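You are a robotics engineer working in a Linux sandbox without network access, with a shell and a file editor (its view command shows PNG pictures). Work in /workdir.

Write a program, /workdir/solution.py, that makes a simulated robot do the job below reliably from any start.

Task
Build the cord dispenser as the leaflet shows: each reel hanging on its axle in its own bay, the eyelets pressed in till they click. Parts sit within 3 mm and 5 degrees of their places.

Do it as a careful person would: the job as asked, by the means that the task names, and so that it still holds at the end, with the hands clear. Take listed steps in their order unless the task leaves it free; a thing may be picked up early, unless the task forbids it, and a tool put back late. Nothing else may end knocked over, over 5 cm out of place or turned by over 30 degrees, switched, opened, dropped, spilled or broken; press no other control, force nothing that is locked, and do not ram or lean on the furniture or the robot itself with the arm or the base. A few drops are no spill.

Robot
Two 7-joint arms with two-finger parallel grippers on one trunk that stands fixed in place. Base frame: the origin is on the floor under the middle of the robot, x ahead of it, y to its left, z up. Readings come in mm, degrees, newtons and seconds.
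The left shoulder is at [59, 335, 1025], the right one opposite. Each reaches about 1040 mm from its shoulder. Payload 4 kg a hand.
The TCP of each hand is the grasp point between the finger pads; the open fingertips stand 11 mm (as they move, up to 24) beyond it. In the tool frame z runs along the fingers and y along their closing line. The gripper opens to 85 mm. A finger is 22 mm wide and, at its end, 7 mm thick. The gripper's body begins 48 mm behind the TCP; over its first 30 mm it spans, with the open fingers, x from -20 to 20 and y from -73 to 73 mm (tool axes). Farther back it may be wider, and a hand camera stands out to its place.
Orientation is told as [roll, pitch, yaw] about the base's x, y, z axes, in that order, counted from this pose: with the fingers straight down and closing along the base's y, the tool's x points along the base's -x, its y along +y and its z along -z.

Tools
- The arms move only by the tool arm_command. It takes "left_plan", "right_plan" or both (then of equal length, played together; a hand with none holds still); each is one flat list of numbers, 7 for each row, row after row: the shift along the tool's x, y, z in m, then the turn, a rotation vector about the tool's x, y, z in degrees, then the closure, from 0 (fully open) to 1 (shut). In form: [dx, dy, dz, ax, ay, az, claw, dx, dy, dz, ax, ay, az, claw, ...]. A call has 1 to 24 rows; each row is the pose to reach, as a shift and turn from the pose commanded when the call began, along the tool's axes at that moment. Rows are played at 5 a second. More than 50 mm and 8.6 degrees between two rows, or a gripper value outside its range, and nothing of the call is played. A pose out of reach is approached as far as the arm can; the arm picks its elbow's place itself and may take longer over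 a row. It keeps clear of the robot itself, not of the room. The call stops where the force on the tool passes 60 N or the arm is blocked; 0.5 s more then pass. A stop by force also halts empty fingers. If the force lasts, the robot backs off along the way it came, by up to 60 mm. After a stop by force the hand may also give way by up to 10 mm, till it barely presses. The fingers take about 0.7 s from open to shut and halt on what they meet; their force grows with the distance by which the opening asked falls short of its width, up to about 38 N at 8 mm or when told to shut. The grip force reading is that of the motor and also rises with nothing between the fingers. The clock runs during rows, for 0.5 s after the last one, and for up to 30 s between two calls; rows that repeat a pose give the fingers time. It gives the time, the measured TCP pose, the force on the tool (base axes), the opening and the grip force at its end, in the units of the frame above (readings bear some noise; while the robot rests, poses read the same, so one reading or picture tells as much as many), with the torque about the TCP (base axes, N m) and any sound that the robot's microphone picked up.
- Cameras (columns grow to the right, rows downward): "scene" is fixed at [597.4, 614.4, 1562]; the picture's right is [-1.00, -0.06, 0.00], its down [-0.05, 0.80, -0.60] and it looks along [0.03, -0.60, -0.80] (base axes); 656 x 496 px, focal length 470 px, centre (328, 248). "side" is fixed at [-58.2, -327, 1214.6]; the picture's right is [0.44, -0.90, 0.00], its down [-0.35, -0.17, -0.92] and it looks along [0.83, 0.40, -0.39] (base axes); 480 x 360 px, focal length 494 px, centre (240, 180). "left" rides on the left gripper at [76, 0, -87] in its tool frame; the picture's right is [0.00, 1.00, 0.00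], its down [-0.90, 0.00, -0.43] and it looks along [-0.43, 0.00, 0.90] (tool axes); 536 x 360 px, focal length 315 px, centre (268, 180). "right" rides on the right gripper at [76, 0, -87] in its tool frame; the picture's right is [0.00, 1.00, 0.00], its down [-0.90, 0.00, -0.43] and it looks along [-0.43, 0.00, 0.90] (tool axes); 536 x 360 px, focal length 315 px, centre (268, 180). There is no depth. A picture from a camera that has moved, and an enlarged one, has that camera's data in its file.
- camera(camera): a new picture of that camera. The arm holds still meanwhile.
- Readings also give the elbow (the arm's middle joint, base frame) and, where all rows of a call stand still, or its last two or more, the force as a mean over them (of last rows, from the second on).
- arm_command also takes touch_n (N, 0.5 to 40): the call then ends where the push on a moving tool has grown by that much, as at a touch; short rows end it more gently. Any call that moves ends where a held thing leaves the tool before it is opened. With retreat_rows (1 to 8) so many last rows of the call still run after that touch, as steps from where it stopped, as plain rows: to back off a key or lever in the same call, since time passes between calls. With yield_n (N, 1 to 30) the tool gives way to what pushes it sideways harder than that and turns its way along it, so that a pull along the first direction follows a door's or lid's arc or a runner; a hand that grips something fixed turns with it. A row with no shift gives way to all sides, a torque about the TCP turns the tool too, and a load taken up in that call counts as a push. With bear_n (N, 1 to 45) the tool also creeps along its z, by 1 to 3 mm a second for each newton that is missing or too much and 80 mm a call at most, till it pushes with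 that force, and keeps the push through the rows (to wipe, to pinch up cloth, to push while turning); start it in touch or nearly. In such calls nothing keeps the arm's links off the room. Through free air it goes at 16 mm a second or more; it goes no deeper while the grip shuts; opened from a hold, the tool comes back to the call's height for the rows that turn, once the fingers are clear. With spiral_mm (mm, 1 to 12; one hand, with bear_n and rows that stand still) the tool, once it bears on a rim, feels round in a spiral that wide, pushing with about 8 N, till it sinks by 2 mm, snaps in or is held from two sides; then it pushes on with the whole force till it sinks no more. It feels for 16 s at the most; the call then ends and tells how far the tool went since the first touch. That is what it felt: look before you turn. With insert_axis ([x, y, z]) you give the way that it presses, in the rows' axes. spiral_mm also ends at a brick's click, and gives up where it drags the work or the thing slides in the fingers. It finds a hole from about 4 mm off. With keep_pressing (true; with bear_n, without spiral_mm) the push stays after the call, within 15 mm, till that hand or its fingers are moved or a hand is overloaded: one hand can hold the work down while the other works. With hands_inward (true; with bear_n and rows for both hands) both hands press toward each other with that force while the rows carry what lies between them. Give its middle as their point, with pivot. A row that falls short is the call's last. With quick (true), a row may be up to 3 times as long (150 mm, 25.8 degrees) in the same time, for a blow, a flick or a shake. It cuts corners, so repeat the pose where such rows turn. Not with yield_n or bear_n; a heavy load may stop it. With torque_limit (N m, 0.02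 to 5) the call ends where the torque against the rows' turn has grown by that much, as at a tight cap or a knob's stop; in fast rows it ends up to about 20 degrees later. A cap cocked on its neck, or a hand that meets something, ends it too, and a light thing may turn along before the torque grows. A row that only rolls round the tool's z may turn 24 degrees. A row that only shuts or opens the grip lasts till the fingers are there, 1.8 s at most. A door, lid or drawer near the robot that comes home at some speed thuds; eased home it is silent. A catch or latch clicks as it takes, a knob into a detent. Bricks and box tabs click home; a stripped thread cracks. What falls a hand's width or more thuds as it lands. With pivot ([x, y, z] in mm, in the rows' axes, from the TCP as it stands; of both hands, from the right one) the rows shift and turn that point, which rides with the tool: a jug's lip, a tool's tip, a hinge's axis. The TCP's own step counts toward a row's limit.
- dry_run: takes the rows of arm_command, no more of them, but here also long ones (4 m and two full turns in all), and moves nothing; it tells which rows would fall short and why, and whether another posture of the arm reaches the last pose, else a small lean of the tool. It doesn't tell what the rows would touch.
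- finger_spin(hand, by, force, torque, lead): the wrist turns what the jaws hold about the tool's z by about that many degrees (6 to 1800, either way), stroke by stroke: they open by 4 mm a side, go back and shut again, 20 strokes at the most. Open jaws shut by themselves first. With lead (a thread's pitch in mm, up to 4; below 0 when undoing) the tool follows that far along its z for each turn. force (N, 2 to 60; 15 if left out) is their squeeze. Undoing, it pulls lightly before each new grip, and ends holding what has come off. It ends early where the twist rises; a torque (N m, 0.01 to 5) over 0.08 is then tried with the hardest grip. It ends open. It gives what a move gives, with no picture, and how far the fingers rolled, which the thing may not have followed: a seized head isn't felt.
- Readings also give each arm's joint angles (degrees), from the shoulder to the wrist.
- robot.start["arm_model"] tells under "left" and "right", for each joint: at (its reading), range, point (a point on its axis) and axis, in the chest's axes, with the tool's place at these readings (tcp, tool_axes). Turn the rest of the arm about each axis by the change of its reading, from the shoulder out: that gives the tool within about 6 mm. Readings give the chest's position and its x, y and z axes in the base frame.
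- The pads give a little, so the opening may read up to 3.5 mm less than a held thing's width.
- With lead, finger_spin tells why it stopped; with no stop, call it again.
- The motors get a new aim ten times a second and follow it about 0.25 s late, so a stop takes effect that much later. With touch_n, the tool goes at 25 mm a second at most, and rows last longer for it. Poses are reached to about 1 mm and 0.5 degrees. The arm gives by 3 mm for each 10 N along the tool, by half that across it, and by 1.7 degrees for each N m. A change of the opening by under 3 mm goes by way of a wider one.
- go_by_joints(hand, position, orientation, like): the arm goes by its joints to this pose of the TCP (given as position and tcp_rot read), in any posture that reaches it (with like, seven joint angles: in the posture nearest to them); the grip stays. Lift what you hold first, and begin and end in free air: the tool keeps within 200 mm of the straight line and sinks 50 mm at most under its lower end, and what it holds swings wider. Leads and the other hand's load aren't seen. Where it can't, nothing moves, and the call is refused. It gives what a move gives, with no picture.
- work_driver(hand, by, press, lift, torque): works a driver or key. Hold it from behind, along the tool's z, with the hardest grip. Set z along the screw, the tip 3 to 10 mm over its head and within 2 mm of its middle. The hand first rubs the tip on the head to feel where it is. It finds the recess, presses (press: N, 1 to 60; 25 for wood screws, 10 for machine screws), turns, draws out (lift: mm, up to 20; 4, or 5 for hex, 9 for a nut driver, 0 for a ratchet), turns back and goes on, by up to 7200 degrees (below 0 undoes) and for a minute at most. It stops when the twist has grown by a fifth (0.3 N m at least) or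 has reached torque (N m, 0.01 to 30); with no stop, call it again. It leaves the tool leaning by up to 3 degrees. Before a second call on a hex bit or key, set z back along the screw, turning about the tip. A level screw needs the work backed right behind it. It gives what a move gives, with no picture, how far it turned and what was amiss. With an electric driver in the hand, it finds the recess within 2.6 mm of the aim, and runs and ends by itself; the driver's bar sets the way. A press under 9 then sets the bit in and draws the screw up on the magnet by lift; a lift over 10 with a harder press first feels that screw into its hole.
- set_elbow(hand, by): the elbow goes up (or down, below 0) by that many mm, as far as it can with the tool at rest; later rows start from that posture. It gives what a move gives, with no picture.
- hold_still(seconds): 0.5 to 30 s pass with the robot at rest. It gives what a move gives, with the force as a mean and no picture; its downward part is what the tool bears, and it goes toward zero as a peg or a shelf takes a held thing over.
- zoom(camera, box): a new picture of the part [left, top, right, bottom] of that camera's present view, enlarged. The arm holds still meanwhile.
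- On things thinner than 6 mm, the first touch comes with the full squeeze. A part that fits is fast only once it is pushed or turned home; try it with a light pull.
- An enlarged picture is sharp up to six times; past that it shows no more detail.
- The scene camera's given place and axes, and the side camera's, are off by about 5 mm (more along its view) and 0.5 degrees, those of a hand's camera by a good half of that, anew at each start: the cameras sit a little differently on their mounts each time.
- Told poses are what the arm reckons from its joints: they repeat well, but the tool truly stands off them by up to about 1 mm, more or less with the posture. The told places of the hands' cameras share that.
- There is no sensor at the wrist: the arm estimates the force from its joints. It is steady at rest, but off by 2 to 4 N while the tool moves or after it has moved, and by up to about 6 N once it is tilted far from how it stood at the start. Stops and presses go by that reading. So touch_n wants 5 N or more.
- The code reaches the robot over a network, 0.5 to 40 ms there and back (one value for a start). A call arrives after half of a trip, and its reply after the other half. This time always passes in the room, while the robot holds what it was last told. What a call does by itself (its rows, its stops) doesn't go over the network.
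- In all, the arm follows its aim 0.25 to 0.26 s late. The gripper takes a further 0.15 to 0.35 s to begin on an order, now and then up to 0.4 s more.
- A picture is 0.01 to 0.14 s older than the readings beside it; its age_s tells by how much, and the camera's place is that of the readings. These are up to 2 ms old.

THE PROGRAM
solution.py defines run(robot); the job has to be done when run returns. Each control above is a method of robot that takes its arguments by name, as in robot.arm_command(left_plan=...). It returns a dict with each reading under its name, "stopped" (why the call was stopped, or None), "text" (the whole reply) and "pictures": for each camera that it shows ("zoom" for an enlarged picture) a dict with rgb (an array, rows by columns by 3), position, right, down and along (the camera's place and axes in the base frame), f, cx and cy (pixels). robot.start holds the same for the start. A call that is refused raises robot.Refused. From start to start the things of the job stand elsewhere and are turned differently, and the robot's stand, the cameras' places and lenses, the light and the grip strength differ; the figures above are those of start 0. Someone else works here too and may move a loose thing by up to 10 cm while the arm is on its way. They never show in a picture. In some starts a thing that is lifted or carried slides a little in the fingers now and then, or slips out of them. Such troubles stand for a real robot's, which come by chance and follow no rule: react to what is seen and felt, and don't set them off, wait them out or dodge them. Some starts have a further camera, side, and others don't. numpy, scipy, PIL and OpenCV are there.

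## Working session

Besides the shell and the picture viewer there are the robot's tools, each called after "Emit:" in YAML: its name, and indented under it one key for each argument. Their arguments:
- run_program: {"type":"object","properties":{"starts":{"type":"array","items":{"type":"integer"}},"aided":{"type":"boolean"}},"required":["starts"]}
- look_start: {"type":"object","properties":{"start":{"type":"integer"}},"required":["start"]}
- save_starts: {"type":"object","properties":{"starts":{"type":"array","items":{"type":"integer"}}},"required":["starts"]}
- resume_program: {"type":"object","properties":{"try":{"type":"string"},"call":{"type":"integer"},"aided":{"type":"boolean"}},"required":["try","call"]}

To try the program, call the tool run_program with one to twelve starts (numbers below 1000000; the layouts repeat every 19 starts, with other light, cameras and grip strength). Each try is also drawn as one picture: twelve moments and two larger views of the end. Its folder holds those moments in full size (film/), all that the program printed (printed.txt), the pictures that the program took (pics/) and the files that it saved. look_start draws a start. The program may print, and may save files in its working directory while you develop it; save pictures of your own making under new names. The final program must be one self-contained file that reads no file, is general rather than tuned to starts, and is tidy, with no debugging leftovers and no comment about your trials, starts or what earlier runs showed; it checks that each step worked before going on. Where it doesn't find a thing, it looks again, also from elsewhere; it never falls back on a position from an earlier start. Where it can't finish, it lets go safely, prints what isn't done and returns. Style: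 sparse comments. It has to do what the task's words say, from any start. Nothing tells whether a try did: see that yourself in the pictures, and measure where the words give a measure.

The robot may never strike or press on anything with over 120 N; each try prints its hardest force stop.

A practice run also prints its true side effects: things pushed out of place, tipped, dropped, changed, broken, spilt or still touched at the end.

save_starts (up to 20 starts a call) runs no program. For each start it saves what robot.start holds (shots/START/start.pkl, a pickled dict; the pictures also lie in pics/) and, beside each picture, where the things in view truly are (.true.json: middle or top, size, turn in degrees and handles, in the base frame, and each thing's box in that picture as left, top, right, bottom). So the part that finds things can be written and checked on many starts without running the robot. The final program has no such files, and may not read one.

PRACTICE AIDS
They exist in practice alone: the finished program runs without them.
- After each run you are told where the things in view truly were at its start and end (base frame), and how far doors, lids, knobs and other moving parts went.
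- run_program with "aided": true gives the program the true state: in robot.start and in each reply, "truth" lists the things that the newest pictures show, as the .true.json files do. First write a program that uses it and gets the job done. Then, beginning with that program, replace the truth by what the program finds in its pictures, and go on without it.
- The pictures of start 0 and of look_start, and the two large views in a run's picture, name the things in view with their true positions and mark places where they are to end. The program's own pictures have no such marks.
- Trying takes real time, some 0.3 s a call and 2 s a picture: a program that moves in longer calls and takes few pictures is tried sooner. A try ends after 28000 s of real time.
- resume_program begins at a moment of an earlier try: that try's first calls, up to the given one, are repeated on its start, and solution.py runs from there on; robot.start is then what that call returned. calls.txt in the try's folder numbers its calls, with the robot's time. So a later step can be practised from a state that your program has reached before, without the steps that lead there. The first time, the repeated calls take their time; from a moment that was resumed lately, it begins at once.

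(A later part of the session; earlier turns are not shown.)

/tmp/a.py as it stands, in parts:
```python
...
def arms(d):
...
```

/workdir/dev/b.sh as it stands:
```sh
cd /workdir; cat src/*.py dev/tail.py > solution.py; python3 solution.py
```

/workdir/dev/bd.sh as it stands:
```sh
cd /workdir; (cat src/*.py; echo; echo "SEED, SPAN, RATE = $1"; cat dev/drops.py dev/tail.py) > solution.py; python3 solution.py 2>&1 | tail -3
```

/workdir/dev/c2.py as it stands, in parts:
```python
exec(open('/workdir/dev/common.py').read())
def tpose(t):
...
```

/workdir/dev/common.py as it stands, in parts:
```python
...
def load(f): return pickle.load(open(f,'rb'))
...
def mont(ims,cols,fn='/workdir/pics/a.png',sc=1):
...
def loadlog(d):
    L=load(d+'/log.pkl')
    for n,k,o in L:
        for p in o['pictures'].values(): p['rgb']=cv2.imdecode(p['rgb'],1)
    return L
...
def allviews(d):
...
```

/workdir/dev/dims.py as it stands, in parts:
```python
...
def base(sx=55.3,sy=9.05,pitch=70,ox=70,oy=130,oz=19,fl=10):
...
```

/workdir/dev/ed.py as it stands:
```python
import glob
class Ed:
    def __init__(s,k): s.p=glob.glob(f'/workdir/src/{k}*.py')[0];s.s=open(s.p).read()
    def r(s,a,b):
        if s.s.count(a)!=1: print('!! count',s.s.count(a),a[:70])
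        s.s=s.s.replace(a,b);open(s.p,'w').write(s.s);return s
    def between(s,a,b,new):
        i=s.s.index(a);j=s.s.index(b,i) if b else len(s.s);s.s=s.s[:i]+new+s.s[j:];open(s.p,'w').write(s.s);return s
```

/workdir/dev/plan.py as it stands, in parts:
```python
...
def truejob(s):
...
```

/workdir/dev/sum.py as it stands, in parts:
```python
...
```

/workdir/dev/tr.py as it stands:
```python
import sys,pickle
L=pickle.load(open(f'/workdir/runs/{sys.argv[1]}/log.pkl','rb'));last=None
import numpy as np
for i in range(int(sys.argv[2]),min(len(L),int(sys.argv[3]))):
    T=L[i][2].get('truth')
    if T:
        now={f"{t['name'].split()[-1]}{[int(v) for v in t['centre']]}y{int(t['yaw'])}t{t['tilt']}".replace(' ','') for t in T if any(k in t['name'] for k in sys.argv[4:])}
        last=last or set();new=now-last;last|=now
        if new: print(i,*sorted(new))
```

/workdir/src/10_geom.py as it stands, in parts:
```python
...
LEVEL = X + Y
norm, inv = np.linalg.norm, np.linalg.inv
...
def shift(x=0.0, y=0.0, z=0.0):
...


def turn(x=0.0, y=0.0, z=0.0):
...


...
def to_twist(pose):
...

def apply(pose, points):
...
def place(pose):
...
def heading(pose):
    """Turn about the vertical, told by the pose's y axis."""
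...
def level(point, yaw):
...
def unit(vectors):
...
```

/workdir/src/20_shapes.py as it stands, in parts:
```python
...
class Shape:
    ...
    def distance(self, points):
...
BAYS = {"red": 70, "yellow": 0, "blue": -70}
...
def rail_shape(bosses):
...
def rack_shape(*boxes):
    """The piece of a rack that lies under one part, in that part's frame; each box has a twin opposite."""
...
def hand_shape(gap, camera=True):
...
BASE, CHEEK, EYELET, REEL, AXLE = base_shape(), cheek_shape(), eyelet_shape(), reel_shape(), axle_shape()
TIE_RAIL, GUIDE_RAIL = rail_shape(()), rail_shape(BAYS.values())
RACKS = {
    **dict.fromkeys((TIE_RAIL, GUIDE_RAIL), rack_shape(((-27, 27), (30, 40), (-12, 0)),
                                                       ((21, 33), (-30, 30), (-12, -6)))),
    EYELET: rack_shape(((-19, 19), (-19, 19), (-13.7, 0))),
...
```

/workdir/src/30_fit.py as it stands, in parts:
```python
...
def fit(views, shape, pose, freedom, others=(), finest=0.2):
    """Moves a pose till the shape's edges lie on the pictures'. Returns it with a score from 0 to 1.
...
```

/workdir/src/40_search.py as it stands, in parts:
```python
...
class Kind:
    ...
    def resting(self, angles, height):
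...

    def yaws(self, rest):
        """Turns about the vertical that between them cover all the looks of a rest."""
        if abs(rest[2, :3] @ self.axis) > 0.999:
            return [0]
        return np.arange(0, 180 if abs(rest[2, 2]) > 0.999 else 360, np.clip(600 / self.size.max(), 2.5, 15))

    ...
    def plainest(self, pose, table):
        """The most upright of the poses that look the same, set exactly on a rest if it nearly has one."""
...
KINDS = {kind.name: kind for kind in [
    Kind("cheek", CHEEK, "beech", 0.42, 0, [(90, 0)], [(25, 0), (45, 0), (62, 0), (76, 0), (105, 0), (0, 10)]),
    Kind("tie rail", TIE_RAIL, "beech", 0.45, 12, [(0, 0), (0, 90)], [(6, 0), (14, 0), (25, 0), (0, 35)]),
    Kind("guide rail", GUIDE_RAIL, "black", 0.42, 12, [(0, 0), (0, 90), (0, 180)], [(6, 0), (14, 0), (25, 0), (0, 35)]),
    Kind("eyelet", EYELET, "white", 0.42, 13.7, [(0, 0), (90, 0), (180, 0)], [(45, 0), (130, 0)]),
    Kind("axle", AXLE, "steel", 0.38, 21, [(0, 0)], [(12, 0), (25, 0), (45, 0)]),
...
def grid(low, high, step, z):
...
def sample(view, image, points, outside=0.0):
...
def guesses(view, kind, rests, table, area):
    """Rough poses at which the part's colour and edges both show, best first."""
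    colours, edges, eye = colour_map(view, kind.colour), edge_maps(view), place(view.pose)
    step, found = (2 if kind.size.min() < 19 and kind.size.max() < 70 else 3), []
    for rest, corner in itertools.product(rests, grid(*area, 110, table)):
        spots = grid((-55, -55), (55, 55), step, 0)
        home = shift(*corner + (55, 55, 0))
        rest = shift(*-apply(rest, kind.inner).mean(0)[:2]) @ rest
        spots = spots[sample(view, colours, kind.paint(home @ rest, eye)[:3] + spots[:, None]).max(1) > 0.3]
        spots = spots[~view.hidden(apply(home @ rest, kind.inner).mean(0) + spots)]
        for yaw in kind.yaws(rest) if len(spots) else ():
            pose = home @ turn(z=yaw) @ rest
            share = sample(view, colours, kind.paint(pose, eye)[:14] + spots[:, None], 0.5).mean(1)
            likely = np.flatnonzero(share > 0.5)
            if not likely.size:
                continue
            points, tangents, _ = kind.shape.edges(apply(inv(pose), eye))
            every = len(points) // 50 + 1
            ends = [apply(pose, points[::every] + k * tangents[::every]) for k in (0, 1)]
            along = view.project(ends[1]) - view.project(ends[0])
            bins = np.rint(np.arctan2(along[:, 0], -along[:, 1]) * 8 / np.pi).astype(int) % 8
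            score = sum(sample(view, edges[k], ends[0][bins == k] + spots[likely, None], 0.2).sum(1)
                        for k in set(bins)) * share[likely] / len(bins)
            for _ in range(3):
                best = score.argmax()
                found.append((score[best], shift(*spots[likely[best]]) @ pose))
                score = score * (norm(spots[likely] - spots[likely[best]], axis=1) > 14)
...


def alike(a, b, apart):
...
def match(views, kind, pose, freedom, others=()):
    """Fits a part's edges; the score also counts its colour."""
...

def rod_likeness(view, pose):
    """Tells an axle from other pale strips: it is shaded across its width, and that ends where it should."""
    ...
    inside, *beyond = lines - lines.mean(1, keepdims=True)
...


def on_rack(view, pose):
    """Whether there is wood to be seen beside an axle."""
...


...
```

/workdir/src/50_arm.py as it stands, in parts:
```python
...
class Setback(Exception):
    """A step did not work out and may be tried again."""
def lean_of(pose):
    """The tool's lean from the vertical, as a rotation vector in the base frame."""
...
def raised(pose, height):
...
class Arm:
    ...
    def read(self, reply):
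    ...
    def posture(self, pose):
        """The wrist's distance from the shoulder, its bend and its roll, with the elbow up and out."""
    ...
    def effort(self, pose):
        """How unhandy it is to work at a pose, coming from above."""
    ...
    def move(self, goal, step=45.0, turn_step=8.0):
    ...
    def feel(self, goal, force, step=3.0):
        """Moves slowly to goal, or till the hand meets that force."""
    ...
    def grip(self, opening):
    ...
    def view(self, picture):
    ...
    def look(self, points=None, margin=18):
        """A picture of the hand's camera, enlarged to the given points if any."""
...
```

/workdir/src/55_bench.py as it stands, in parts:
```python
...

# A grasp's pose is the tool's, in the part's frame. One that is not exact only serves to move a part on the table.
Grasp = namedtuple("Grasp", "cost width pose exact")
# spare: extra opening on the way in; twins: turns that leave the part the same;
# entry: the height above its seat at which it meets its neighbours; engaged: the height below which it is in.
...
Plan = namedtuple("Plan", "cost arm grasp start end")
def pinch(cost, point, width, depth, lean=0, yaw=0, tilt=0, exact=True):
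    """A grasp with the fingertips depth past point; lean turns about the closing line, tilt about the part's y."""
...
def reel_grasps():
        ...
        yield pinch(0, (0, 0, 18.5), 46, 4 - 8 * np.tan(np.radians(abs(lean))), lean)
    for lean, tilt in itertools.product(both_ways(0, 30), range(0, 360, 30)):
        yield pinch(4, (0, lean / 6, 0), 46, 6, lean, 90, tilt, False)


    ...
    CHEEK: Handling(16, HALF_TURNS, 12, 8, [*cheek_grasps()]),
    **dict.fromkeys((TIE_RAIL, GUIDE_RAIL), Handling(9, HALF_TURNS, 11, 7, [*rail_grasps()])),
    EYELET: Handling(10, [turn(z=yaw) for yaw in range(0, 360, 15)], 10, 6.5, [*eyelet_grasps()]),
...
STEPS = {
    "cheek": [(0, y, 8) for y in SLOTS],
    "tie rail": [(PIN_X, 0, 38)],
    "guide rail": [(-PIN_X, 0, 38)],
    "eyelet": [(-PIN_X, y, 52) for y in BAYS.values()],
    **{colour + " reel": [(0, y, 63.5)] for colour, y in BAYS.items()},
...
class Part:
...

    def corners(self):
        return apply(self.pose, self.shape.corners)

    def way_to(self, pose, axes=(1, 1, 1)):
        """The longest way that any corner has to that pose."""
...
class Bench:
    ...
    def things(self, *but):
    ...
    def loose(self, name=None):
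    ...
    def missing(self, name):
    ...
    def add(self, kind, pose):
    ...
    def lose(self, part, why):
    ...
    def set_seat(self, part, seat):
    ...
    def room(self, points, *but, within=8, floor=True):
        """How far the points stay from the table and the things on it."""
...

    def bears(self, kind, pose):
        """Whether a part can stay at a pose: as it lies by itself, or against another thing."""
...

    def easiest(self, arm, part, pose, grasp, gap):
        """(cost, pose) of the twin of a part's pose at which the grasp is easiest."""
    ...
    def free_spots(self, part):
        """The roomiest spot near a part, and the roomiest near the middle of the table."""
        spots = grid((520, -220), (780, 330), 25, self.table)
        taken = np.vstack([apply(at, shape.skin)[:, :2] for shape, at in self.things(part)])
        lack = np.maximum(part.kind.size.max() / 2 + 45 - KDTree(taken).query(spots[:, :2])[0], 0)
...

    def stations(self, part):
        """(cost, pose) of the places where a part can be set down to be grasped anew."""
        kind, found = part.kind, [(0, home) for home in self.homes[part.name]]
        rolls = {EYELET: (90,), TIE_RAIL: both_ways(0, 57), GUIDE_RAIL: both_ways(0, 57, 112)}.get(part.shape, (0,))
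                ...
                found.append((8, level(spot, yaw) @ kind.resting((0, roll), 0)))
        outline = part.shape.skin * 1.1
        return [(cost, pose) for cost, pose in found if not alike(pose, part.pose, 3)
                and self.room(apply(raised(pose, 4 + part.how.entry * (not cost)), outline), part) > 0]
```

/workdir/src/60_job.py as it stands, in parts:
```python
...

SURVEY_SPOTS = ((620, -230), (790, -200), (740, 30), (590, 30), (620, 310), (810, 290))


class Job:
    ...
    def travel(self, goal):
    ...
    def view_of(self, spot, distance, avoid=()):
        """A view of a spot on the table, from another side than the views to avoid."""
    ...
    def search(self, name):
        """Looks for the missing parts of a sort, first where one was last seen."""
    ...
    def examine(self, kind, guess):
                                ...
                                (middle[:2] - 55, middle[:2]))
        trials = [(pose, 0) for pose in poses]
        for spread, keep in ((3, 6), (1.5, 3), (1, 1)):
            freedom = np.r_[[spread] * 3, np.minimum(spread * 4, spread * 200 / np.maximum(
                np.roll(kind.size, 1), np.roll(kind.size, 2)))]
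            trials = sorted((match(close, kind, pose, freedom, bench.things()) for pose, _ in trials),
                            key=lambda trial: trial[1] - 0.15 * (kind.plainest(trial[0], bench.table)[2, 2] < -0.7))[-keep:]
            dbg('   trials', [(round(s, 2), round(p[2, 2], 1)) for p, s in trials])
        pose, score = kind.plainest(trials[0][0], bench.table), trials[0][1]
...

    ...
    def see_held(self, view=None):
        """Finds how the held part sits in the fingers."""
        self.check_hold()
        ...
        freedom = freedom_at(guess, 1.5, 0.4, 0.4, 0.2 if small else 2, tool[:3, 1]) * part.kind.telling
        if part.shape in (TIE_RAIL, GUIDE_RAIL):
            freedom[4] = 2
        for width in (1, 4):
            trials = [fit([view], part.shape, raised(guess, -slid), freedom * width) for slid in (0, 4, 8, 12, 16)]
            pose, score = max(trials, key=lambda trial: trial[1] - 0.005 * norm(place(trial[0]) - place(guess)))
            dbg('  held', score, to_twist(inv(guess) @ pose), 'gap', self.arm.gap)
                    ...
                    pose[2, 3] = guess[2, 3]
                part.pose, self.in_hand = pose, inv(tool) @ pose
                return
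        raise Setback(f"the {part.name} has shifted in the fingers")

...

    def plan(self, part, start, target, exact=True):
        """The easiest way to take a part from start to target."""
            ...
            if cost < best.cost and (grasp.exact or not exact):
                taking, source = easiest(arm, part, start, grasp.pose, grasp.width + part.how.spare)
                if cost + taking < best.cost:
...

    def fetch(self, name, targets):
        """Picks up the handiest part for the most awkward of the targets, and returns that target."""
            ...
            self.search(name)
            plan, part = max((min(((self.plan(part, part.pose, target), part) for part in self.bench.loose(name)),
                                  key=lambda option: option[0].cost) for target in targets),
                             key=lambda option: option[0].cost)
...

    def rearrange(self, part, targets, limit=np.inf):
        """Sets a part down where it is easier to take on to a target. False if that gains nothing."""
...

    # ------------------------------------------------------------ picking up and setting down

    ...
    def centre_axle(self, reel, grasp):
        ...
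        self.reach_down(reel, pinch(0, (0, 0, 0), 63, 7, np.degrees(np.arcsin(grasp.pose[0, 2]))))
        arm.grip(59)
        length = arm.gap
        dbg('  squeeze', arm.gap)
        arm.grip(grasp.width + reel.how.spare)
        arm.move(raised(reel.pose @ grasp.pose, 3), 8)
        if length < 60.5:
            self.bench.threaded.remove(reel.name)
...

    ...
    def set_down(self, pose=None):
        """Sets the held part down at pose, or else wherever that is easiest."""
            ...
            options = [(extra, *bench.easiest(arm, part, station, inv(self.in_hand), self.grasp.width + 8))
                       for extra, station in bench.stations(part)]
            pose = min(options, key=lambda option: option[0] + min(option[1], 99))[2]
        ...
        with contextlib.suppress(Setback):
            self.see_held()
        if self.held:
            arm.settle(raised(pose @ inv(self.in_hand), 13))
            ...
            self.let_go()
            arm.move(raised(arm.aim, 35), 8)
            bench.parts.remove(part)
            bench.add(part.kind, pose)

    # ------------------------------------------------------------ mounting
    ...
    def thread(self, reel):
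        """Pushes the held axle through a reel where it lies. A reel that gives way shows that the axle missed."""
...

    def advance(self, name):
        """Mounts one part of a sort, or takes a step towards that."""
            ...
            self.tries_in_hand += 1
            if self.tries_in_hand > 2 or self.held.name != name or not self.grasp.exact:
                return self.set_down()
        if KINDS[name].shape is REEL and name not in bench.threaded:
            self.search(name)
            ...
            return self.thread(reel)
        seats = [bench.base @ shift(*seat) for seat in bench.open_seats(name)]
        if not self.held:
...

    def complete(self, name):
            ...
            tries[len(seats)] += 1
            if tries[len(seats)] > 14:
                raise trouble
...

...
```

```bash
cd /workdir && python3 dev/sum.py runs/014_start15 2>&1 | sed 's/^[a-z]* | //' | grep -v "False\|TOUCH" | cut -c1-90 | awk '!/eyelet/ || n++<14' | head -60
```

```text
== runs/014_start15
[29] examine eyelet 0.73 [653.74 352.87 753.7 0. -0. 55.87] True
[38] DROP cheek [767. 286. 819.]
[47] examine cheek 0.79 [ 767.5 285.59 740. -0. -0. -174.47] True
[86] DROP cheek [733. 7. 761.]
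[91] held 0.44 [ -2.11 0.07 -15.03 0.13 2.56 0.11] gap 18.0
[98] held 0.7 [ -2.4 0.14 -10.3 0.11 0.6 -0.21] gap 18.0
[111] held 0.58 [ 4.09 -0.11 0.06 -0.14 -3.5 0.21] gap 18.0
[118] SETBACK the cheek does not go in
[148] DROP cheek [607. 212. 760.]
[158] examine cheek 0.59 [586.8 239.2 748.68 81. 3.4 4.02] True
[182] SETBACK the cheek cannot be grasped where it lies
[192] examine cheek 0.63 [586.56 239.4 748.78 81.24 3.55 3.94] True
[192] SETBACK the cheek cannot be grasped where it lies
[201] examine cheek 0.59 [586.69 239.31 748.74 81.58 3.41 4.04] True
[209] examine cheek 0.66 [586.7 239.23 748.75 80.85 3.45 3.87] True
[209] rearrange cheek left 21.98 [611.28 212.64 740. -0. -0. 3.87] [25.81 2.25 -0. ] [-54.
[224] held 0.33 [ 0.03 -0.31 -1.02 -4.36 -0.08 -0.06] gap 43.5
[224] held 0.66 [ -0. -10.06 0.02 -12.59 0.01 0.16] gap 43.5
[238] TEXT ['stopped in row 5 (left hand): the held thing left the tool
[247] examine cheek 0.74 [643.28 215.98 747.5 64.04 2.59 4. ] True
[247] rearrange cheek left 17.71 [611.28 212.64 740. -0. -0. 3.87] [ 9.04 0.78 -0. ] [-54.
[258] held 0.62 [ 0.2 -1.22 -1.99 -1.73 -0.2 0.04] gap 44.5
[275] DROP cheek [610. 213. 808.]
[284] examine cheek 0.74 [613.81 213.78 740. -0. 0. 2.48] True
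[297] TEXT ['heard: thud']
[298] DROP cheek [730. 7. 799.]
[308] examine cheek 0.67 [731.01 7.49 746.59 0. 0. 1.38] True
[335] see tie rail 0.88 [ 0.66 -4.18 -0.11 -0.19 0. -0.01] [603.82 55.79 751.89] 0.61
[356] result 0.69 [ 0.19 -1.31 2.02 -0.14 -2.55 -0.09] 3.09
[374] DROP guide rail [683. 42. 808.]
[384] examine guide rail 0.73 [ 631.55 42.99 750.6 126.27 2.21 -126.27] True
[384] rearrange guide rail left 99.16 [ 520. 255. 748.73 -65.86 -27.28 -121.3 ] [ 0. -0. 0
[397] held 0.86 [-0.27 0.06 -2.05 -0. -0.2 -0.42] gap 13.9
[401] rearrange guide rail left 16.8 [549.06 58.48 752. -0. -0. 1.7 ] [-22.63 22.63 0. ] [
[407] see guide rail 0.1 [ 0.27 1.46 -2.45 2.18 0.01 0.25] [517.62 254.68 747.17] 0.28
[407] SETBACK the guide rail is not where it was
[417] examine guide rail 0.46 [477.35 309.63 750.6 -34.87 85.01 34.87] True
[417] rearrange guide rail left 101.1 [520. 255. 748.73 22.34 53.94 -41.15] [ 0. 0. -0.] [
[436] rearrange guide rail left 16.1 [549.06 58.48 752. -0. -0. 1.7 ] [22.63 22.63 -0. ] [
[437] TEXT ['heard: thud, thud', 'stopped in row 4 (left hand): the held thing left the to
[442] see guide rail 0.03 [ 0.58 4.69 0.61 -0.24 0.01 0.3 ] [523.9 257.73 748.57] 0.04
[442] SETBACK the guide rail is not where it was
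[469] SETBACK no guide rail is to be found
[500] SETBACK no guide rail is to be found
[523] examine guide rail 0.18 [ 877.56 -198.18 755.18 0.64 83.72 0.37] True
[703] SETBACK FAILED guide rail no guide rail is to be found
[752] result 0.04 [ 2.85 -0.84 3.09 -0.15 -1.13 0. ] 4.46
[755] result 0.18 [-3.81 0.69 -0.35 0.69 1.03 -0. ] 4.07
[757] result 0.21 [-0.26 0.47 -1.15 0.9 0.21 -0. ] 1.4
[757] SETBACK the eyelet has not gone home
[777] examine eyelet 0.72 [683.61 -25.81 766.96 -0. -0. -83.28] True
[787] DROP eyelet [700. 270. 786.]
[800] examine eyelet 0.65 [700.29 316.46 748.2 -51.21 -50.84 -79.49] True
[811] DROP eyelet [667. 202. 813.]
[824] examine eyelet 0.73 [701.58 309.69 760.5 -48.86 -48.77 -80.16] True
[834] DROP eyelet [684. -8. 816.]
[848] examine eyelet 0.51 [ 676.04 259.15 748.6 -0.01 -0.01 -122.56] True
[853] see eyelet 0.23 [-4.75 0.3 -0.01 0.01 -0.01 0. ] [671.33 258.42 748.59] 0.81
[853] SETBACK the eyelet is not where it was
```

```bash
cd /workdir && cat > dev/pic.py <<'E'
exec(open('/workdir/dev/common.py').read())
L=load(f'/workdir/runs/{sys.argv[1]}/log.pkl');ims=[]
for a in sys.argv[2:]:
    i=int(a.split(':')[0]);P=L[i][2]['pictures'];c=a.split(':')[1] if ':' in a else None
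    while not P: i-=1;P=L[i][2]['pictures']
    im=cv2.imdecode(P[c or list(P)[0]]['rgb'],1);cv2.putText(im,str(i),(4,20),0,.7,(255,0,255),2);ims.append(im)
mont(ims,3,sc=.7)
E
python3 dev/pic.py 014_start14 822 834 855 860 900 415 2>&1 | tail -3; python3 dev/tr.py 014_start14 790 912 axle red 2>&1 | grep "^8[1-4]" | head -24;  python3 dev/tr.py 014_start14 411 416 eyelet
```

```text
810 axle[631,-155,775]y179t90
813 axle[630,-155,775]y-179t90 reel[631,-155,776]y-179t90
814 axle[631,-156,788]y-179t90 reel[631,-156,790]y-179t90
815 axle[631,-155,825]y-179t90 reel[631,-156,826]y-179t90
816 axle[653,-105,824]y-179t90 reel[653,-106,825]y-179t90
817 axle[616,-72,766]y18t90 reel[621,-89,767]y17t90
836 axle[616,-73,766]y18t90 reel[621,-89,767]y18t90
838 axle[616,-72,766]y11t80 reel[621,-89,769]y11t84
839 axle[621,-83,769]y-1t64 reel[623,-91,774]y-7t68
840 axle[620,-79,766]y8t80 reel[624,-98,771]y4t80
843 axle[615,-70,766]y12t84 reel[621,-90,769]y10t84
844 axle[615,-70,780]y12t84 reel[621,-90,784]y10t84
845 axle[616,-70,822]y12t84 reel[622,-91,826]y10t84
846 axle[643,-31,823]y8t84 reel[647,-52,826]y6t84
847 axle[643,-32,852]y8t84 reel[647,-52,856]y7t84
848 axle[688,33,852]y2t84 reel[690,12,856]y0t84
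849 axle[688,32,864]y2t84 reel[690,11,868]y0t84
411 eyelet[699,-43,793]y-120t0 eyelet[700,27,793]y-116t0 eyelet[797,302,750]y148t180
```

View /workdir/pics/a.png

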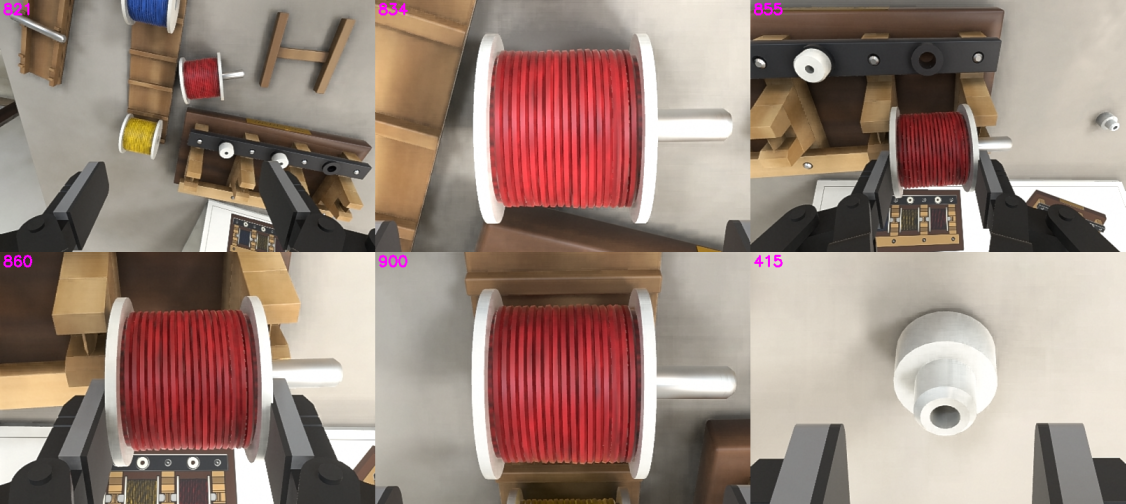

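```bash
cd /workdir && python3 - <<'E'
exec(open('dev/ed.py').read())
e=Ed(55)
e.r('''# A grasp's pose is the tool's, in the part's frame. One that is not exact only serves to move a part on the table.
Grasp = namedtuple("Grasp", "cost width pose exact")
''','''# A grasp's pose is the tool's, in the part's frame. One that is not exact only serves to move a part on the table.
Grasp = namedtuple("Grasp", "cost width pose exact")
''')
e.r('''    def corners(self):''','''    def opening(self, grasp):
        return grasp.width + (self.how.spare if grasp.exact else 9)

    def corners(self):''')
e.r('''    for lean, tilt in itertools.product(both_ways(0, 30), range(0, 360, 30)):
        yield pinch(4, (0, lean / 6, 0), 46, 6, lean, 90, tilt, False)''','''    for lean, tilt, depth in itertools.product(both_ways(0, 45), range(0, 360, 30), (6, -1)):
        yield pinch(5 - depth / 3, (0, 0, 0), 46, depth, lean, 90, tilt, False)''')
e.r('''        spots = grid((520, -220), (780, 330), 25, self.table)
''','''        homes = np.array([home[:2, 3] for homes in self.homes.values() for home in homes])
        spots = grid(homes.min(0) + 40, (self.base[0, 3] + 40, homes[:, 1].max()), 25, self.table)
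''')
e.between("        kind, found = part.kind, [(0, home)","        outline = part",'''        kind, homes = part.kind, self.homes[part.name]
        found = [(0, home) for home in homes]
        if part.shape in RAILS:
            found += [(8, home @ shift(x) @ kind.resting((0, roll), 0)) for home in homes
                      for x in both_ways(0, 20) for roll in both_ways(57, 112)]
        else:
            found += [(8, level(spot, yaw) @ kind.resting((0, 90 * (part.shape is EYELET)), 0))
                      for spot in self.free_spots(part) for yaw in range(0, 360 if part.shape is EYELET else 180, 30)]
''')
e.r("dict.fromkeys((TIE_RAIL, GUIDE_RAIL),","dict.fromkeys(RAILS,")
Ed(20).r("TIE_RAIL, GUIDE_RAIL = rail_shape(()), rail_shape(BAYS.values())","RAILS = TIE_RAIL, GUIDE_RAIL = rail_shape(()), rail_shape(BAYS.values())").r('''dict.fromkeys((TIE_RAIL, GUIDE_RAIL), rack_shape(((-27, 27), (30, 40), (-12, 0)),
                                                       ((21''','''dict.fromkeys(RAILS, rack_shape(((-27, 27), (30, 40), (-12, 0)), ((21''')
e=Ed(60)
e.s=e.s.replace("grasp.width + part.how.spare","part.opening(grasp)").replace("grasp.width + reel.how.spare","reel.opening(grasp)").replace("in (TIE_RAIL, GUIDE_RAIL)","in RAILS")
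e.r('''            trials = sorted((match(close, kind, pose, freedom, bench.things()) for pose, _ in trials),
                            key=lambda trial: trial[1] - 0.15 * (kind.plainest(trial[0], bench.table)[2, 2] < -0.7))[-keep:]
''','''            # A rail's plain underside always fits as well as its top does.
            trials = sorted((match(close, kind, pose, freedom, bench.things()) for pose, _ in trials),
                            key=lambda trial: trial[1] + 0.07 * trial[0][2, 2] * (kind.shape in RAILS))[-keep:]
''')
e.r('''        trials = [(pose, 0) for pose in poses]
''','''        over = shift(z=2 * kind.shape.corners[:, 2].min() + kind.size[2]) @ turn(y=180)
        trials = [(pose, 0) for pose in [*poses, guess @ over]]
''')
e.r('''        arm.grip(59)
''','''        arm.grip(58)
''').r("if length < 60.5:","if length < 61.3:")
e.r('''for slid in (0, 4, 8, 12, 16)]''','''
                      for slid in range(0, 30 if part.shape is CHEEK else 18, 4)]''').r("freedom * width) \n","freedom * width)\n")
e.r('''        """Finds how the held part sits in the fingers."""''','''        """Finds how the held part sits in the fingers. Returns how far it has shifted."""''')
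e.r('''                part.pose, self.in_hand = pose, inv(tool) @ pose
                return
''','''                part.pose, self.in_hand = pose, inv(tool) @ pose
                return part.way_to(guess)
''')
e.r('''            self.see_held()
        raise Setback(f"the {part.name} does not go in")''','''            if self.see_held() > 3:
                break
        raise Setback(f"the {part.name} does not go in")''')
e.r("if self.tries_in_hand > 2 or","if self.tries_in_hand > 3 or")
e.r('''            arm.move(raised(arm.aim, 35), 8)
            bench.parts.remove(part)
            bench.add(part.kind, pose)
''','''            arm.move(arm.aim @ shift(z=-35), 8)
            bench.lose(part, "has been set down")
            if any(alike(pose, home, 3) for home in bench.homes[part.name]):
                bench.add(part.kind, pose)
''')
e.r('''            plan, part = max((min(((self.plan(part, part.pose, target), part) for part in self.bench.loose(name)),
''','''            parts = self.bench.loose(name)
            parts = [part for part in parts if self.bench.on_base(part)] or parts
            plan, part = max((min(((self.plan(part, part.pose, target), part) for part in parts),
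''')
e.r('''    def advance(self, name):''','''    def tuck_in(self, reel):
        """Looks whether an axle sticks out of a reel; if so, pushes it in with the side of the shut fingers."""
        bench, views = self.bench, []
        for _ in range(2):
            self.view_of(place(reel.pose), 230, views)
            views.append(self.arm.look(apply(reel.pose, REEL.corners * (1, 3.5, 1))))
        offset, arm = axle_offset(views, reel.pose, bench.things()), self.arm
        dbg('  tuck', offset)
        if abs(offset) < 5:
            return
        facing = reel.pose @ turn(z=180 * (offset > 0))
        goal = min((facing @ pinch(0, (0, -44, 0), 0, 5, 0, yaw, tilt).pose
                    for yaw in (-90, 90) for tilt in both_ways(0, 15, 30)), key=arm.effort)
        start = shift(*(offset + 7 * np.sign(offset)) * reel.pose[:3, 1]) @ goal
        self.travel(raised(start, 45))
        arm.grip(0)
        for pose in (start, goal):
            arm.feel(pose, 8, 4)
        arm.move(raised(arm.aim, 50), 10)
        bench.threaded.add(reel.name)

    def prepare_reel(self, name):
        """Takes a step towards a reel that lies ready with its axle in it. True if it does already."""
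        bench = self.bench
        self.search(name)
        reel = bench.loose(name)[0]
        stray = bench.missing("axle") and norm(bench.last_seen.get("axle", 0) - place(reel.pose)) < 90
        disturbed = bench.last_seen.pop(name, None) is not None
        if (disturbed if name in bench.threaded else stray) and reel.pose[2, 2] > 0.9:
            self.tuck_in(reel)
        if name in bench.threaded:
            return True
        if any(alike(reel.pose, home, 6) for home in bench.homes[name]) or not self.rearrange(reel, []):
            self.fetch("axle", [reel.pose])
            self.thread(reel)
        return False

    def advance(self, name):''')
e.between("        if KINDS[name].shape is REEL and name not in bench.threaded:","        seats = [bench.base",'''        elif KINDS[name].shape is REEL and not self.prepare_reel(name):
            return None
''')
e.r("if tries[len(seats)] > 14:","if tries[len(seats)] > 16:")
Ed(55).r('''    def bears(self''','''    def on_base(self, part):
        return BASE.distance(apply(inv(self.base) @ part.pose, part.shape.skin) * LEVEL + 10 * Z).min() < 0

    def bears(self''')
e=Ed(40)
e.between("def rod_likeness","def on_rack",'''def rod_likeness(view, pose, stretch=range(-25, 26, 5)):
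    """Tells an axle from other pale strips: it is shaded across its width, and that ends where it should."""
    across = np.linspace(-3, 3, 7)[:, None, None] * unit(np.cross(pose[:3, 1], place(view.pose) - place(pose)))
    lines = np.array([np.median(sample(view, view.image[..., 1], apply(pose, np.outer(ys, Y)) + across), axis=1)
                      for ys in (stretch, range(-44, -35, 2), range(36, 45, 2))])
    inside, *beyond = lines - lines.mean(1, keepdims=True)
    goes_on = np.clip(max(beyond @ inside) / (inside @ inside + 1), 0, 1)
    return (1 - 0.6 * goes_on) * np.clip(np.ptp(inside) / 32, 0.4, 1.1)


def axle_offset(views, reel, others):
    """How far along a reel's axis an axle stands off its middle; 0 if none is seen to stick out."""
    best = (0.3, 0)
    for side, offset in itertools.product((-1, 1), range(4, 52, 5)):
        guess = reel @ turn(z=90 - 90 * side) @ shift(0, offset, -1.5)
        pose, score = fit(views, AXLE, guess, np.array([0.7, 2.5, 1, 2, 0, 1.5]), others, finest=0.5)
        score *= max(rod_likeness(view, pose, range(25 - offset, 29)) for view in views)
        best = max(best, (score, apply(inv(reel), place(pose))[1]))
        dbg('   off', side * offset, score, apply(inv(reel), place(pose))[1]) if score > .2 else 0
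    return best[1]


''')
E
cat > dev/e2.py <<'E'
__name__='x'
import sys;A=sys.argv[1:];sys.argv=sys.argv[:1]
exec(open('/workdir/dev/plan.py').read())
V=allviews('014_start14');vs=[V[i] for i in sorted(V) if 822<i<=830 and V[i].f<400][:2];p=level((622.6,-89.5,768),17.4)
print(axle_offset(vs,p,[(REEL,p)]))
vs=[V[i] for i in sorted(V) if 917<i<=925 and V[i].f<400][:2];p=level((562.6,-52.6,768),-72.6)
print(axle_offset(vs,p,[(REEL,p)]))
E
cat > dev/feas.py <<'E'
__name__='x'
import sys;A=sys.argv[1:];sys.argv=sys.argv[:1]
exec(open('/workdir/dev/plan.py').read())
def dbg(*a): pass
rng=np.random.default_rng(0)
CASES={'cheek':('cheek',(90,0)),'side':('eyelet',(90,0)),'down':('eyelet',(180,0)),'axle':('axle',(0,0)),'reel':('red reel',(0,0)),'flange':('red reel',(90,0)),'tie':('tie rail',(0,0)),'edge':('guide rail',(0,90)),'flip':('guide rail',(0,180))}
for c in A:
  name,ang=CASES[c];res=[]
  for t in range(12):
    job=truejob(t);b=job.bench;kind=KINDS[name]
    for n in STEPS:
        if n==name or 'reel' in n: break
        for s in STEPS[n]: b.set_seat(b.loose(n)[0],s)
    part=b.loose(name)[0];src=place(part.pose);b.parts.remove(part)
    for p in b.loose(name): p.name='other'
    while 1:
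        xy=src+rng.random()*.7*(place(b.base)-src)+rng.normal(size=3)*45
        pose=level((*xy[:2],740),rng.random()*360 if 'rail' not in name else rng.normal()*8)@kind.resting(ang,12*(c=='flip'))
        if xy[0]>520 and b.room(apply(pose,kind.shape.skin),floor=False)>(2 if c!='flip' else -.5): break
    b.add(kind,pose);out=[]
    def pick(part,plan):
        if not plan.arm: raise Setback
        job.arm=plan.arm;job.cur=part;out.append(f'{plan.cost:.0f}')
    def sd(p):
        b.parts.remove(job.cur)
        if kind.shape in RAILS and p[2,2]<.99: p=level((*p[:2,3],740),heading(p@turn(z=90))-90)@kind.resting((0,0 if p[2,2]>0 else 90),12)
        b.add(kind,p)
    job.pick=pick;job.search=lambda n:None;job.set_down=sd
    try: job.fetch(name,[b.loose('red reel')[0].pose] if name=='axle' else [b.base@shift(*STEPS[name][t%len(STEPS[name])])])
    except Setback: out.append('XX')
    res.append('>'.join(out))
  print(c,*res,flush=True)
E
sh dev/b.sh 2>&1 | tail -3; (python3 dev/e2.py 2>&1 | tail -14;python3 dev/exam.py 014_start14 411 445 2>&1 | grep -v trials | tail -4;python3 dev/feas.py cheek side down 2>&1 | tail -5) > /tmp/a.txt & python3 dev/feas.py axle reel flange tie edge flip 2>&1 | tail -7; wait; cat /tmp/a.txt
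```

```text
Still running in the background as job /tmp/bash_jobs.1000/8d040e5f7064 (pid 3993).
```

```bash
cd /workdir; J=/tmp/bash_jobs.1000/8d040e5f7064; ls $J; cat $J/rc 2>/dev/null; tail -30 $J/stdout; tail -5 $J/stderr; echo ---; cat /tmp/a.txt | tail -30; ps aux | grep "dev/" | grep -v grep | cut -c1-150
```

```text
pid
stderr
stdout
waiter
---
   off 29 0.39 30.41
   off 34 0.37 30.49
   off 44 0.21 39.81
17.419791974453773
   off 4 0.25 7.93
   off 9 0.27 7.17
   off 14 0.23 13.34
   off 19 0.28 18.71
   off 24 0.29 21.7
   off 29 0.44 31.18
   off 34 0.65 37.65
   off 39 0.66 37.74
   off 44 0.2 44.27
37.73672887780583
411 [([797.0, 302.0, 750.0], 148.0, 180)]
 examine eyelet 0.53 [ 797.89  302.1   751.     24.6  -178.31    0.  ] True
445 [([797.0, 302.0, 750.0], 148.0, 180)]
 examine eyelet 0.6 [ 797.86  302.14  751.   -168.49  -63.32   -0.  ] True
cheek XX XX 13>1 XX XX XX XX 12>1 XX 14>2 14>3 16>0
side 20>1 24>1 35>11 25>11 12 24>11 13 10 25>10 27>13 27>11 24>11
down 31>11 33>11 31>10 33>11 32>11 35>23>2 31>10 31>10 33>11 31>10 31>10 35>22>2
agent      445  0.0  0.1   6084  5100 ?        Ss   13:18   0:00 bash /dev/fd/3
agent     3992  0.0  0.0   6084  3308 ?        S    19:00   0:00 bash /dev/fd/3
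agent     3993  0.0  0.0   5824  2948 ?        S    19:00   0:00 bash /dev/fd/3
agent     4027  0.0  0.0   6084  3308 ?        S    19:13   0:00 bash /dev/fd/3
agent     4028  0.0  0.0   5824  3012 ?        S    19:13   0:00 bash /dev/fd/3
```

```bash
cd /workdir; kill -- -3993; python3 - <<'E'
exec(open('dev/ed.py').read())
Ed(55).between("            found += [(8, level(spot, yaw) @ kind.resting((0, 90","        outline = part",'''            lying = {EYELET: [(0, 90)], CHEEK: [(0, 0), (90, 0)]}.get(part.shape, [(0, 0)])
            found += [(8, level(spot, yaw) @ kind.centred(kind.resting(angles, 0))) for spot in self.free_spots(part)
                      for angles in lying for yaw in range(0, 360 if any(angles) else 180, 30)]
''')
Ed(40).r('''    def yaws(self''','''    def centred(self, rest):
        return shift(*-apply(rest, self.inner).mean(0)[:2]) @ rest

    def yaws(self''').r("        rest = shift(*-apply(rest, kind.inner).mean(0)[:2]) @ rest\n","").r("itertools.product(rests, grid(","itertools.product(map(kind.centred, rests), grid(")
s=open('dev/feas.py').read()
s=s.replace("    while 1:\n","    for _ in range(300):\n").replace("else -.5): break\n","else -.5): break\n    else: res.append('-');continue\n    t0=time.time()\n").replace("res.append('>'.join(out))","res.append('>'.join(out)+f'({time.time()-t0:.0f}s)')\n    if out[-1]=='XX' and os.environ.get('V'):\n      part=b.loose(name)[0];print(to_twist(part.pose),len(b.stations(part)),sorted((round(float(b.easiest(a,part,part.pose,g.pose,part.opening(g))[0]),0),a.name[0],i) for a in job.arms for i,g in enumerate(part.how.grasps))[:4])")
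open('dev/feas.py','w').write(s)
E
V=1 timeout 500 python3 dev/feas.py cheek axle reel > /tmp/a.txt 2>&1 & V=1 timeout 500 python3 dev/feas.py tie edge flip flange > /tmp/b.txt 2>&1; wait; tail -n 16 /tmp/a.txt /tmp/b.txt | tr -s ' '
```

```text
==> /tmp/a.txt <==
[604.8 176.79 749. 27.68 111.73 111.73] 33 [(3.0, 'l', 27), (5.0, 'l', 26), (inf, 'l', 0), (inf, 'l', 1)]
[ 588.78 160.24 749. 4.78 -125.04 -125.04] 33 [(1.0, 'l', 27), (3.0, 'l', 26), (inf, 'l', 0), (inf, 'l', 1)]
[614.38 201.44 749. 33.64 107.42 107.42] 37 [(inf, 'l', 0), (inf, 'l', 1), (inf, 'l', 2), (inf, 'l', 3)]
[573.26 213.49 749. 88.24 20.81 20.81] 19 [(7.0, 'l', 26), (10.0, 'l', 27), (inf, 'l', 0), (inf, 'l', 1)]
[676.66 191.67 749. 59.52 -82.67 -82.67] 21 [(6.0, 'l', 26), (7.0, 'l', 27), (inf, 'l', 0), (inf, 'l', 1)]
[548.72 179.64 749. 83.73 -39.01 -39.01] 31 [(9.0, 'l', 26), (9.0, 'r', 26), (10.0, 'r', 27), (11.0, 'l', 27)]
[ 668.27 160.55 749. 25.92 -112.93 -112.93] 34 [(1.0, 'l', 27), (3.0, 'l', 26), (inf, 'l', 0), (inf, 'l', 1)]
cheek XX(1s) XX(1s) 13>1(2s) XX(1s) XX(1s) XX(1s) XX(2s) 12>1(1s) XX(1s) 14>2(1s) 14>3(2s) 16>0(3s)
[ 711.86 -109.85 744.92 0. 0. 100.37] 13 [(inf, 'l', 0), (inf, 'l', 1), (inf, 'l', 2), (inf, 'l', 3)]
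axle 7(0s) 7(0s) 7(0s) 8(0s) 7(0s) 9(0s) 8(0s) XX(6s) 6(0s) 15>2(8s) 9(0s) 7(0s)
reel 3(0s) 6(0s) 5(0s) 3(0s) 5(0s) 4(0s) 4(0s) 9>3(3s) 3(0s) 4(0s) 9(0s) 7(0s)

==> /tmp/b.txt <==
```

```bash
cd /workdir; python3 - <<'E'
exec(open('dev/ed.py').read())
e=Ed(60)
e.between("    def plan(self, part","    # ------------------------------------------------------------ picking up",'''    def plans(self, part, start, targets, exact=True):
        """The easiest way to take a part from start to each of the targets."""
        best, easiest = [Plan(np.inf, None, None, None, None)] * len(targets), self.bench.easiest
        for arm, grasp in itertools.product(self.arms, part.how.grasps):
            cost = grasp.cost + (arm is not self.arm)
            if any(cost < plan.cost for plan in best) and (grasp.exact or not exact):
                taking, source = easiest(arm, part, start, grasp.pose, part.opening(grasp))
                for k, target in enumerate(targets):
                    if cost + taking < best[k].cost:
                        putting, end = easiest(arm, part, raised(target, 1), grasp.pose, grasp.width + 8)
                        plan = Plan(cost + taking + putting, arm, grasp, source, raised(end, -1))
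                        best[k] = min(best[k], plan, key=first)
        return best

    def fetch(self, name, targets):
        """Picks up the handiest part for the most awkward of the targets, and returns that target."""
        for _ in range(5):
            self.search(name)
            parts = self.bench.loose(name)
            parts = [part for part in parts if self.bench.on_base(part)] or parts
            table = [[(plan.cost, plan, part) for plan in self.plans(part, part.pose, targets)] for part in parts]
            options = [min(column, key=first) for column in zip(*table)]
            cost, plan, part = max([option for option in options if option[0] < AWKWARD] or [min(options, key=first)],
                                   key=first)
            dbg(' plan', name, plan.arm and plan.arm.name, plan.cost, plan.arm and (place(plan.start), lean_of(plan.start @ plan.grasp.pose), np.array(plan.arm.posture(plan.start @ plan.grasp.pose)), np.array(plan.arm.posture(plan.end @ plan.grasp.pose))))
            if cost < AWKWARD or not self.rearrange(part, targets, cost):
                self.pick(part, plan)
                return plan.end
        raise Setback(f"the {name} cannot be taken to its place")

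    def rearrange(self, part, targets, limit=np.inf):
        """Sets a part down where it is easier to take on to a target. False if that gains nothing."""
        extras, stations = self.bench.stations(part)
        onward = np.array([60 - 30 * pose[2, 2] if part.shape in RAILS and pose[2, 2] < 0.9 else
                           min(map(first, self.plans(part, pose, targets)), default=0) for pose in stations])
        plans = self.plans(part, part.pose, stations, exact=False)
        if all(plan.cost + cost == np.inf for plan, cost in zip(plans, onward)):
            good = np.argsort(onward)[:12]
            onward = [min(onward[good] + [*map(first, self.plans(part, pose, stations[good], exact=False))])
                      if plan.arm else np.inf for plan, pose in zip(plans, stations)]
        options = [plan._replace(cost=extra + plan.cost + cost)
                   for extra, plan, cost in zip(extras, plans, onward) if plan.arm and cost < limit - 4]
        if options:
            plan = min(options, key=first)
            dbg(' rearrange', part.name, plan.arm.name, plan.cost, to_twist(plan.end), lean_of(plan.start @ plan.grasp.pose), lean_of(plan.end @ plan.grasp.pose))
            self.pick(part, plan)
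            self.set_down(plan.end)
        return bool(options)

''')
e.r("(810, 290))\n","(810, 290))\nAWKWARD = 16\n")
e.r("for extra, station in bench.stations(part)]","for extra, station in zip(*bench.stations(part))]")
e=Ed(55)
e.r('"""(cost, pose) of the places where a part','"""The costs and poses of the places where a part')
e.between("        return [(cost, pose) for cost, pose in found if not alike",None,'''        found = [(cost, pose) for cost, pose in found if part.way_to(pose) > 6
                 and self.room(apply(raised(pose, 4 + part.how.entry * (not cost)), outline), part) > 0]
        return [*map(first, found)], np.array([*map(second, found)])
''')
e.r('''for x in both_ways(0, 20) for roll in both_ways(57, 112)]''','''for x in both_ways(0, 20) for roll in both_ways(57, 112)
                      if np.cos(np.radians(roll)) > part.pose[2, 2] + 0.3]''')
s=open('dev/feas.py').read()
s=s.replace("print(to_twist(part.pose),len(b.stations(part)),sorted(","a=job.arms[0];print([(i,round(float(a.effort(part.pose@g.pose))) if a.effort(part.pose@g.pose)<99 else np.array(a.posture(part.pose@g.pose)).round(),round(b.room(apply(part.pose@g.pose,hand_shape(part.opening(g)).skin),part))) for i,g in enumerate(part.how.grasps) if (part.pose@g.pose)[2,2]<-.4 and c=='cheek']) or (to_twist(part.pose),sorted(")
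open('dev/feas.py','w').write(s)
E
V=1 timeout 280 python3 dev/feas.py cheek side > /tmp/a.txt 2>&1 & V=1 timeout 280 python3 dev/feas.py flange edge flip tie > /tmp/b.txt 2>&1; wait; tail -n 16 /tmp/a.txt /tmp/b.txt | tr -s ' '; sed -n '/^def fingertip/,/^def pads_shape/p' src/20_shapes.py
```

```text
==> /tmp/a.txt <==
[(21, array([756., 121., -55.]), -14), (23, 10, -9), (24, 4, -7), (26, 3, -4)]
cheek 31>16>5(4s) 29>14>2(4s) 13>1(1s) XX(1s) 33>13>2(3s) 34>12>1(2s) 34>12>1(6s) 12>1(1s) 32>17>5(7s) 14>2(1s) 14>3(2s) 16>0(2s)
side 15(0s) 15(0s) 35>11(6s) 25>11(6s) 12(0s) 24>11(6s) 13(0s) 10(0s) 25>10(5s) 27>13(5s) 27>11(8s) 24>11(6s)

==> /tmp/b.txt <==
[]
[]
[]
[]
[]
[]
[]
flange XX(2s) 35>1(2s) 20>1(3s) XX(2s) XX(2s) 23>1(2s) XX(1s) 20>3(2s) XX(2s) 12>1(2s) XX(1s) XX(1s)
edge 73>2(1s) 60>4(5s) 72>4(5s) 72>2(1s) - - 61>3(1s) - 63>4(7s) 60>4(5s) 60>5(7s) -
flip 92>61>2(2s) 91>61>4(9s) 89>61>4(10s) 92>61>2(1s) 92>61>2(1s) 91>61>3(3s) 92>61>3(3s) 91>61>2(2s) 92>61>4(12s) 89>61>4(9s) 90>61>5(12s) 89>61>2(1s)
tie - 17>11(13s) 23>12(17s) 19>9(19s) - - 19>9(21s) - 19>13(17s) 22>11(18s) - -
def fingertip(gap):
    """How far the fingertips stand beyond the TCP at an opening."""
    return np.sqrt(57.49 ** 2 - (gap / 2 - 5.7) ** 2) - 33


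def pads_shape(gap):
```

```bash
cd /workdir; python3 - <<'E'
exec(open('dev/ed.py').read())
e=Ed(55)
e.r('''        yield pinch(4, (0, 0, 52), 44, 1.5, lean, 90, exact=False)
''','''        yield pinch(4, (0, 0, 52), 44, 1.5, lean, 90, exact=False)
    for lean, tilt in itertools.product((-90, 90), repeat=2):
        yield pinch(4, (0, 0, 35), 70, 4, lean, 90, tilt, False)
''')
e.between("    for lean, tilt, depth in itertools.product(both_ways(0, 45)","\n\nHALF_TURNS",'''    for tilt in range(0, 360, 30):
        for depth in (6, -1):
            yield pinch(5 - depth / 3, (0, 0, 0), 46, depth, 0, 90, tilt, False)
        for lean in both_ways(40, 55):
            yield pinch(5, (0, -21 * np.sign(lean), 0), 56, 10, lean, 90, tilt, False)
''')
E
sh dev/bd.sh "2, 15, dict(cheek=.3, rail=.3, eyelet=.5, axle=.4, reel=.4)"; timeout 200 python3 dev/feas.py flange cheek 2>&1 | tail -3; for d in runs/013_* runs/014_*; do echo $d $(tail -n1 $d/dbg.txt) $(date -r $d/dbg.txt +%T); done
```

```text
flange XX(1s) 33>1(2s) 20>5(3s) XX(2s) 47>2(2s) 20>3(2s) XX(1s) 17>3(2s) XX(2s) 13>1(2s) XX(2s) XX(1s)
cheek 27>16>5(6s) 27>14>2(6s) 14>2(1s) 25>12>1(6s) 30>13>2(3s) XX(1s) 27>13>1(6s) 13>1(1s) 22>5(2s) 13>1(1s) XX(1s) 28>12>0(4s)
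runs/013_start10 [435] real 1105.38 cpu 110.11 16:47:54
runs/013_start14 [115] real 312.28 cpu 54.79 16:34:39
runs/013_start15 [375] real 1096.44 cpu 174.67 16:48:04
runs/013_start17 [412] real 1007.43 cpu 97.81 16:46:15
runs/013_start18 [179] real 665.4 cpu 184.14 16:40:54
runs/013_start9 [414] real 1045.51 cpu 100.13 16:46:53
runs/014_start14 [1152] real 3810.13 cpu 989.71 18:02:00
runs/014_start15 [1305] real 7084.51 cpu 2801.33 18:56:35
```

```bash
cd /workdir; cp -r src /tmp/src_bak4; sed -i 's/tries\[len(seats)\] > 16/tries[len(seats)] > 9/' solution.py
```

```text
(no output)
```

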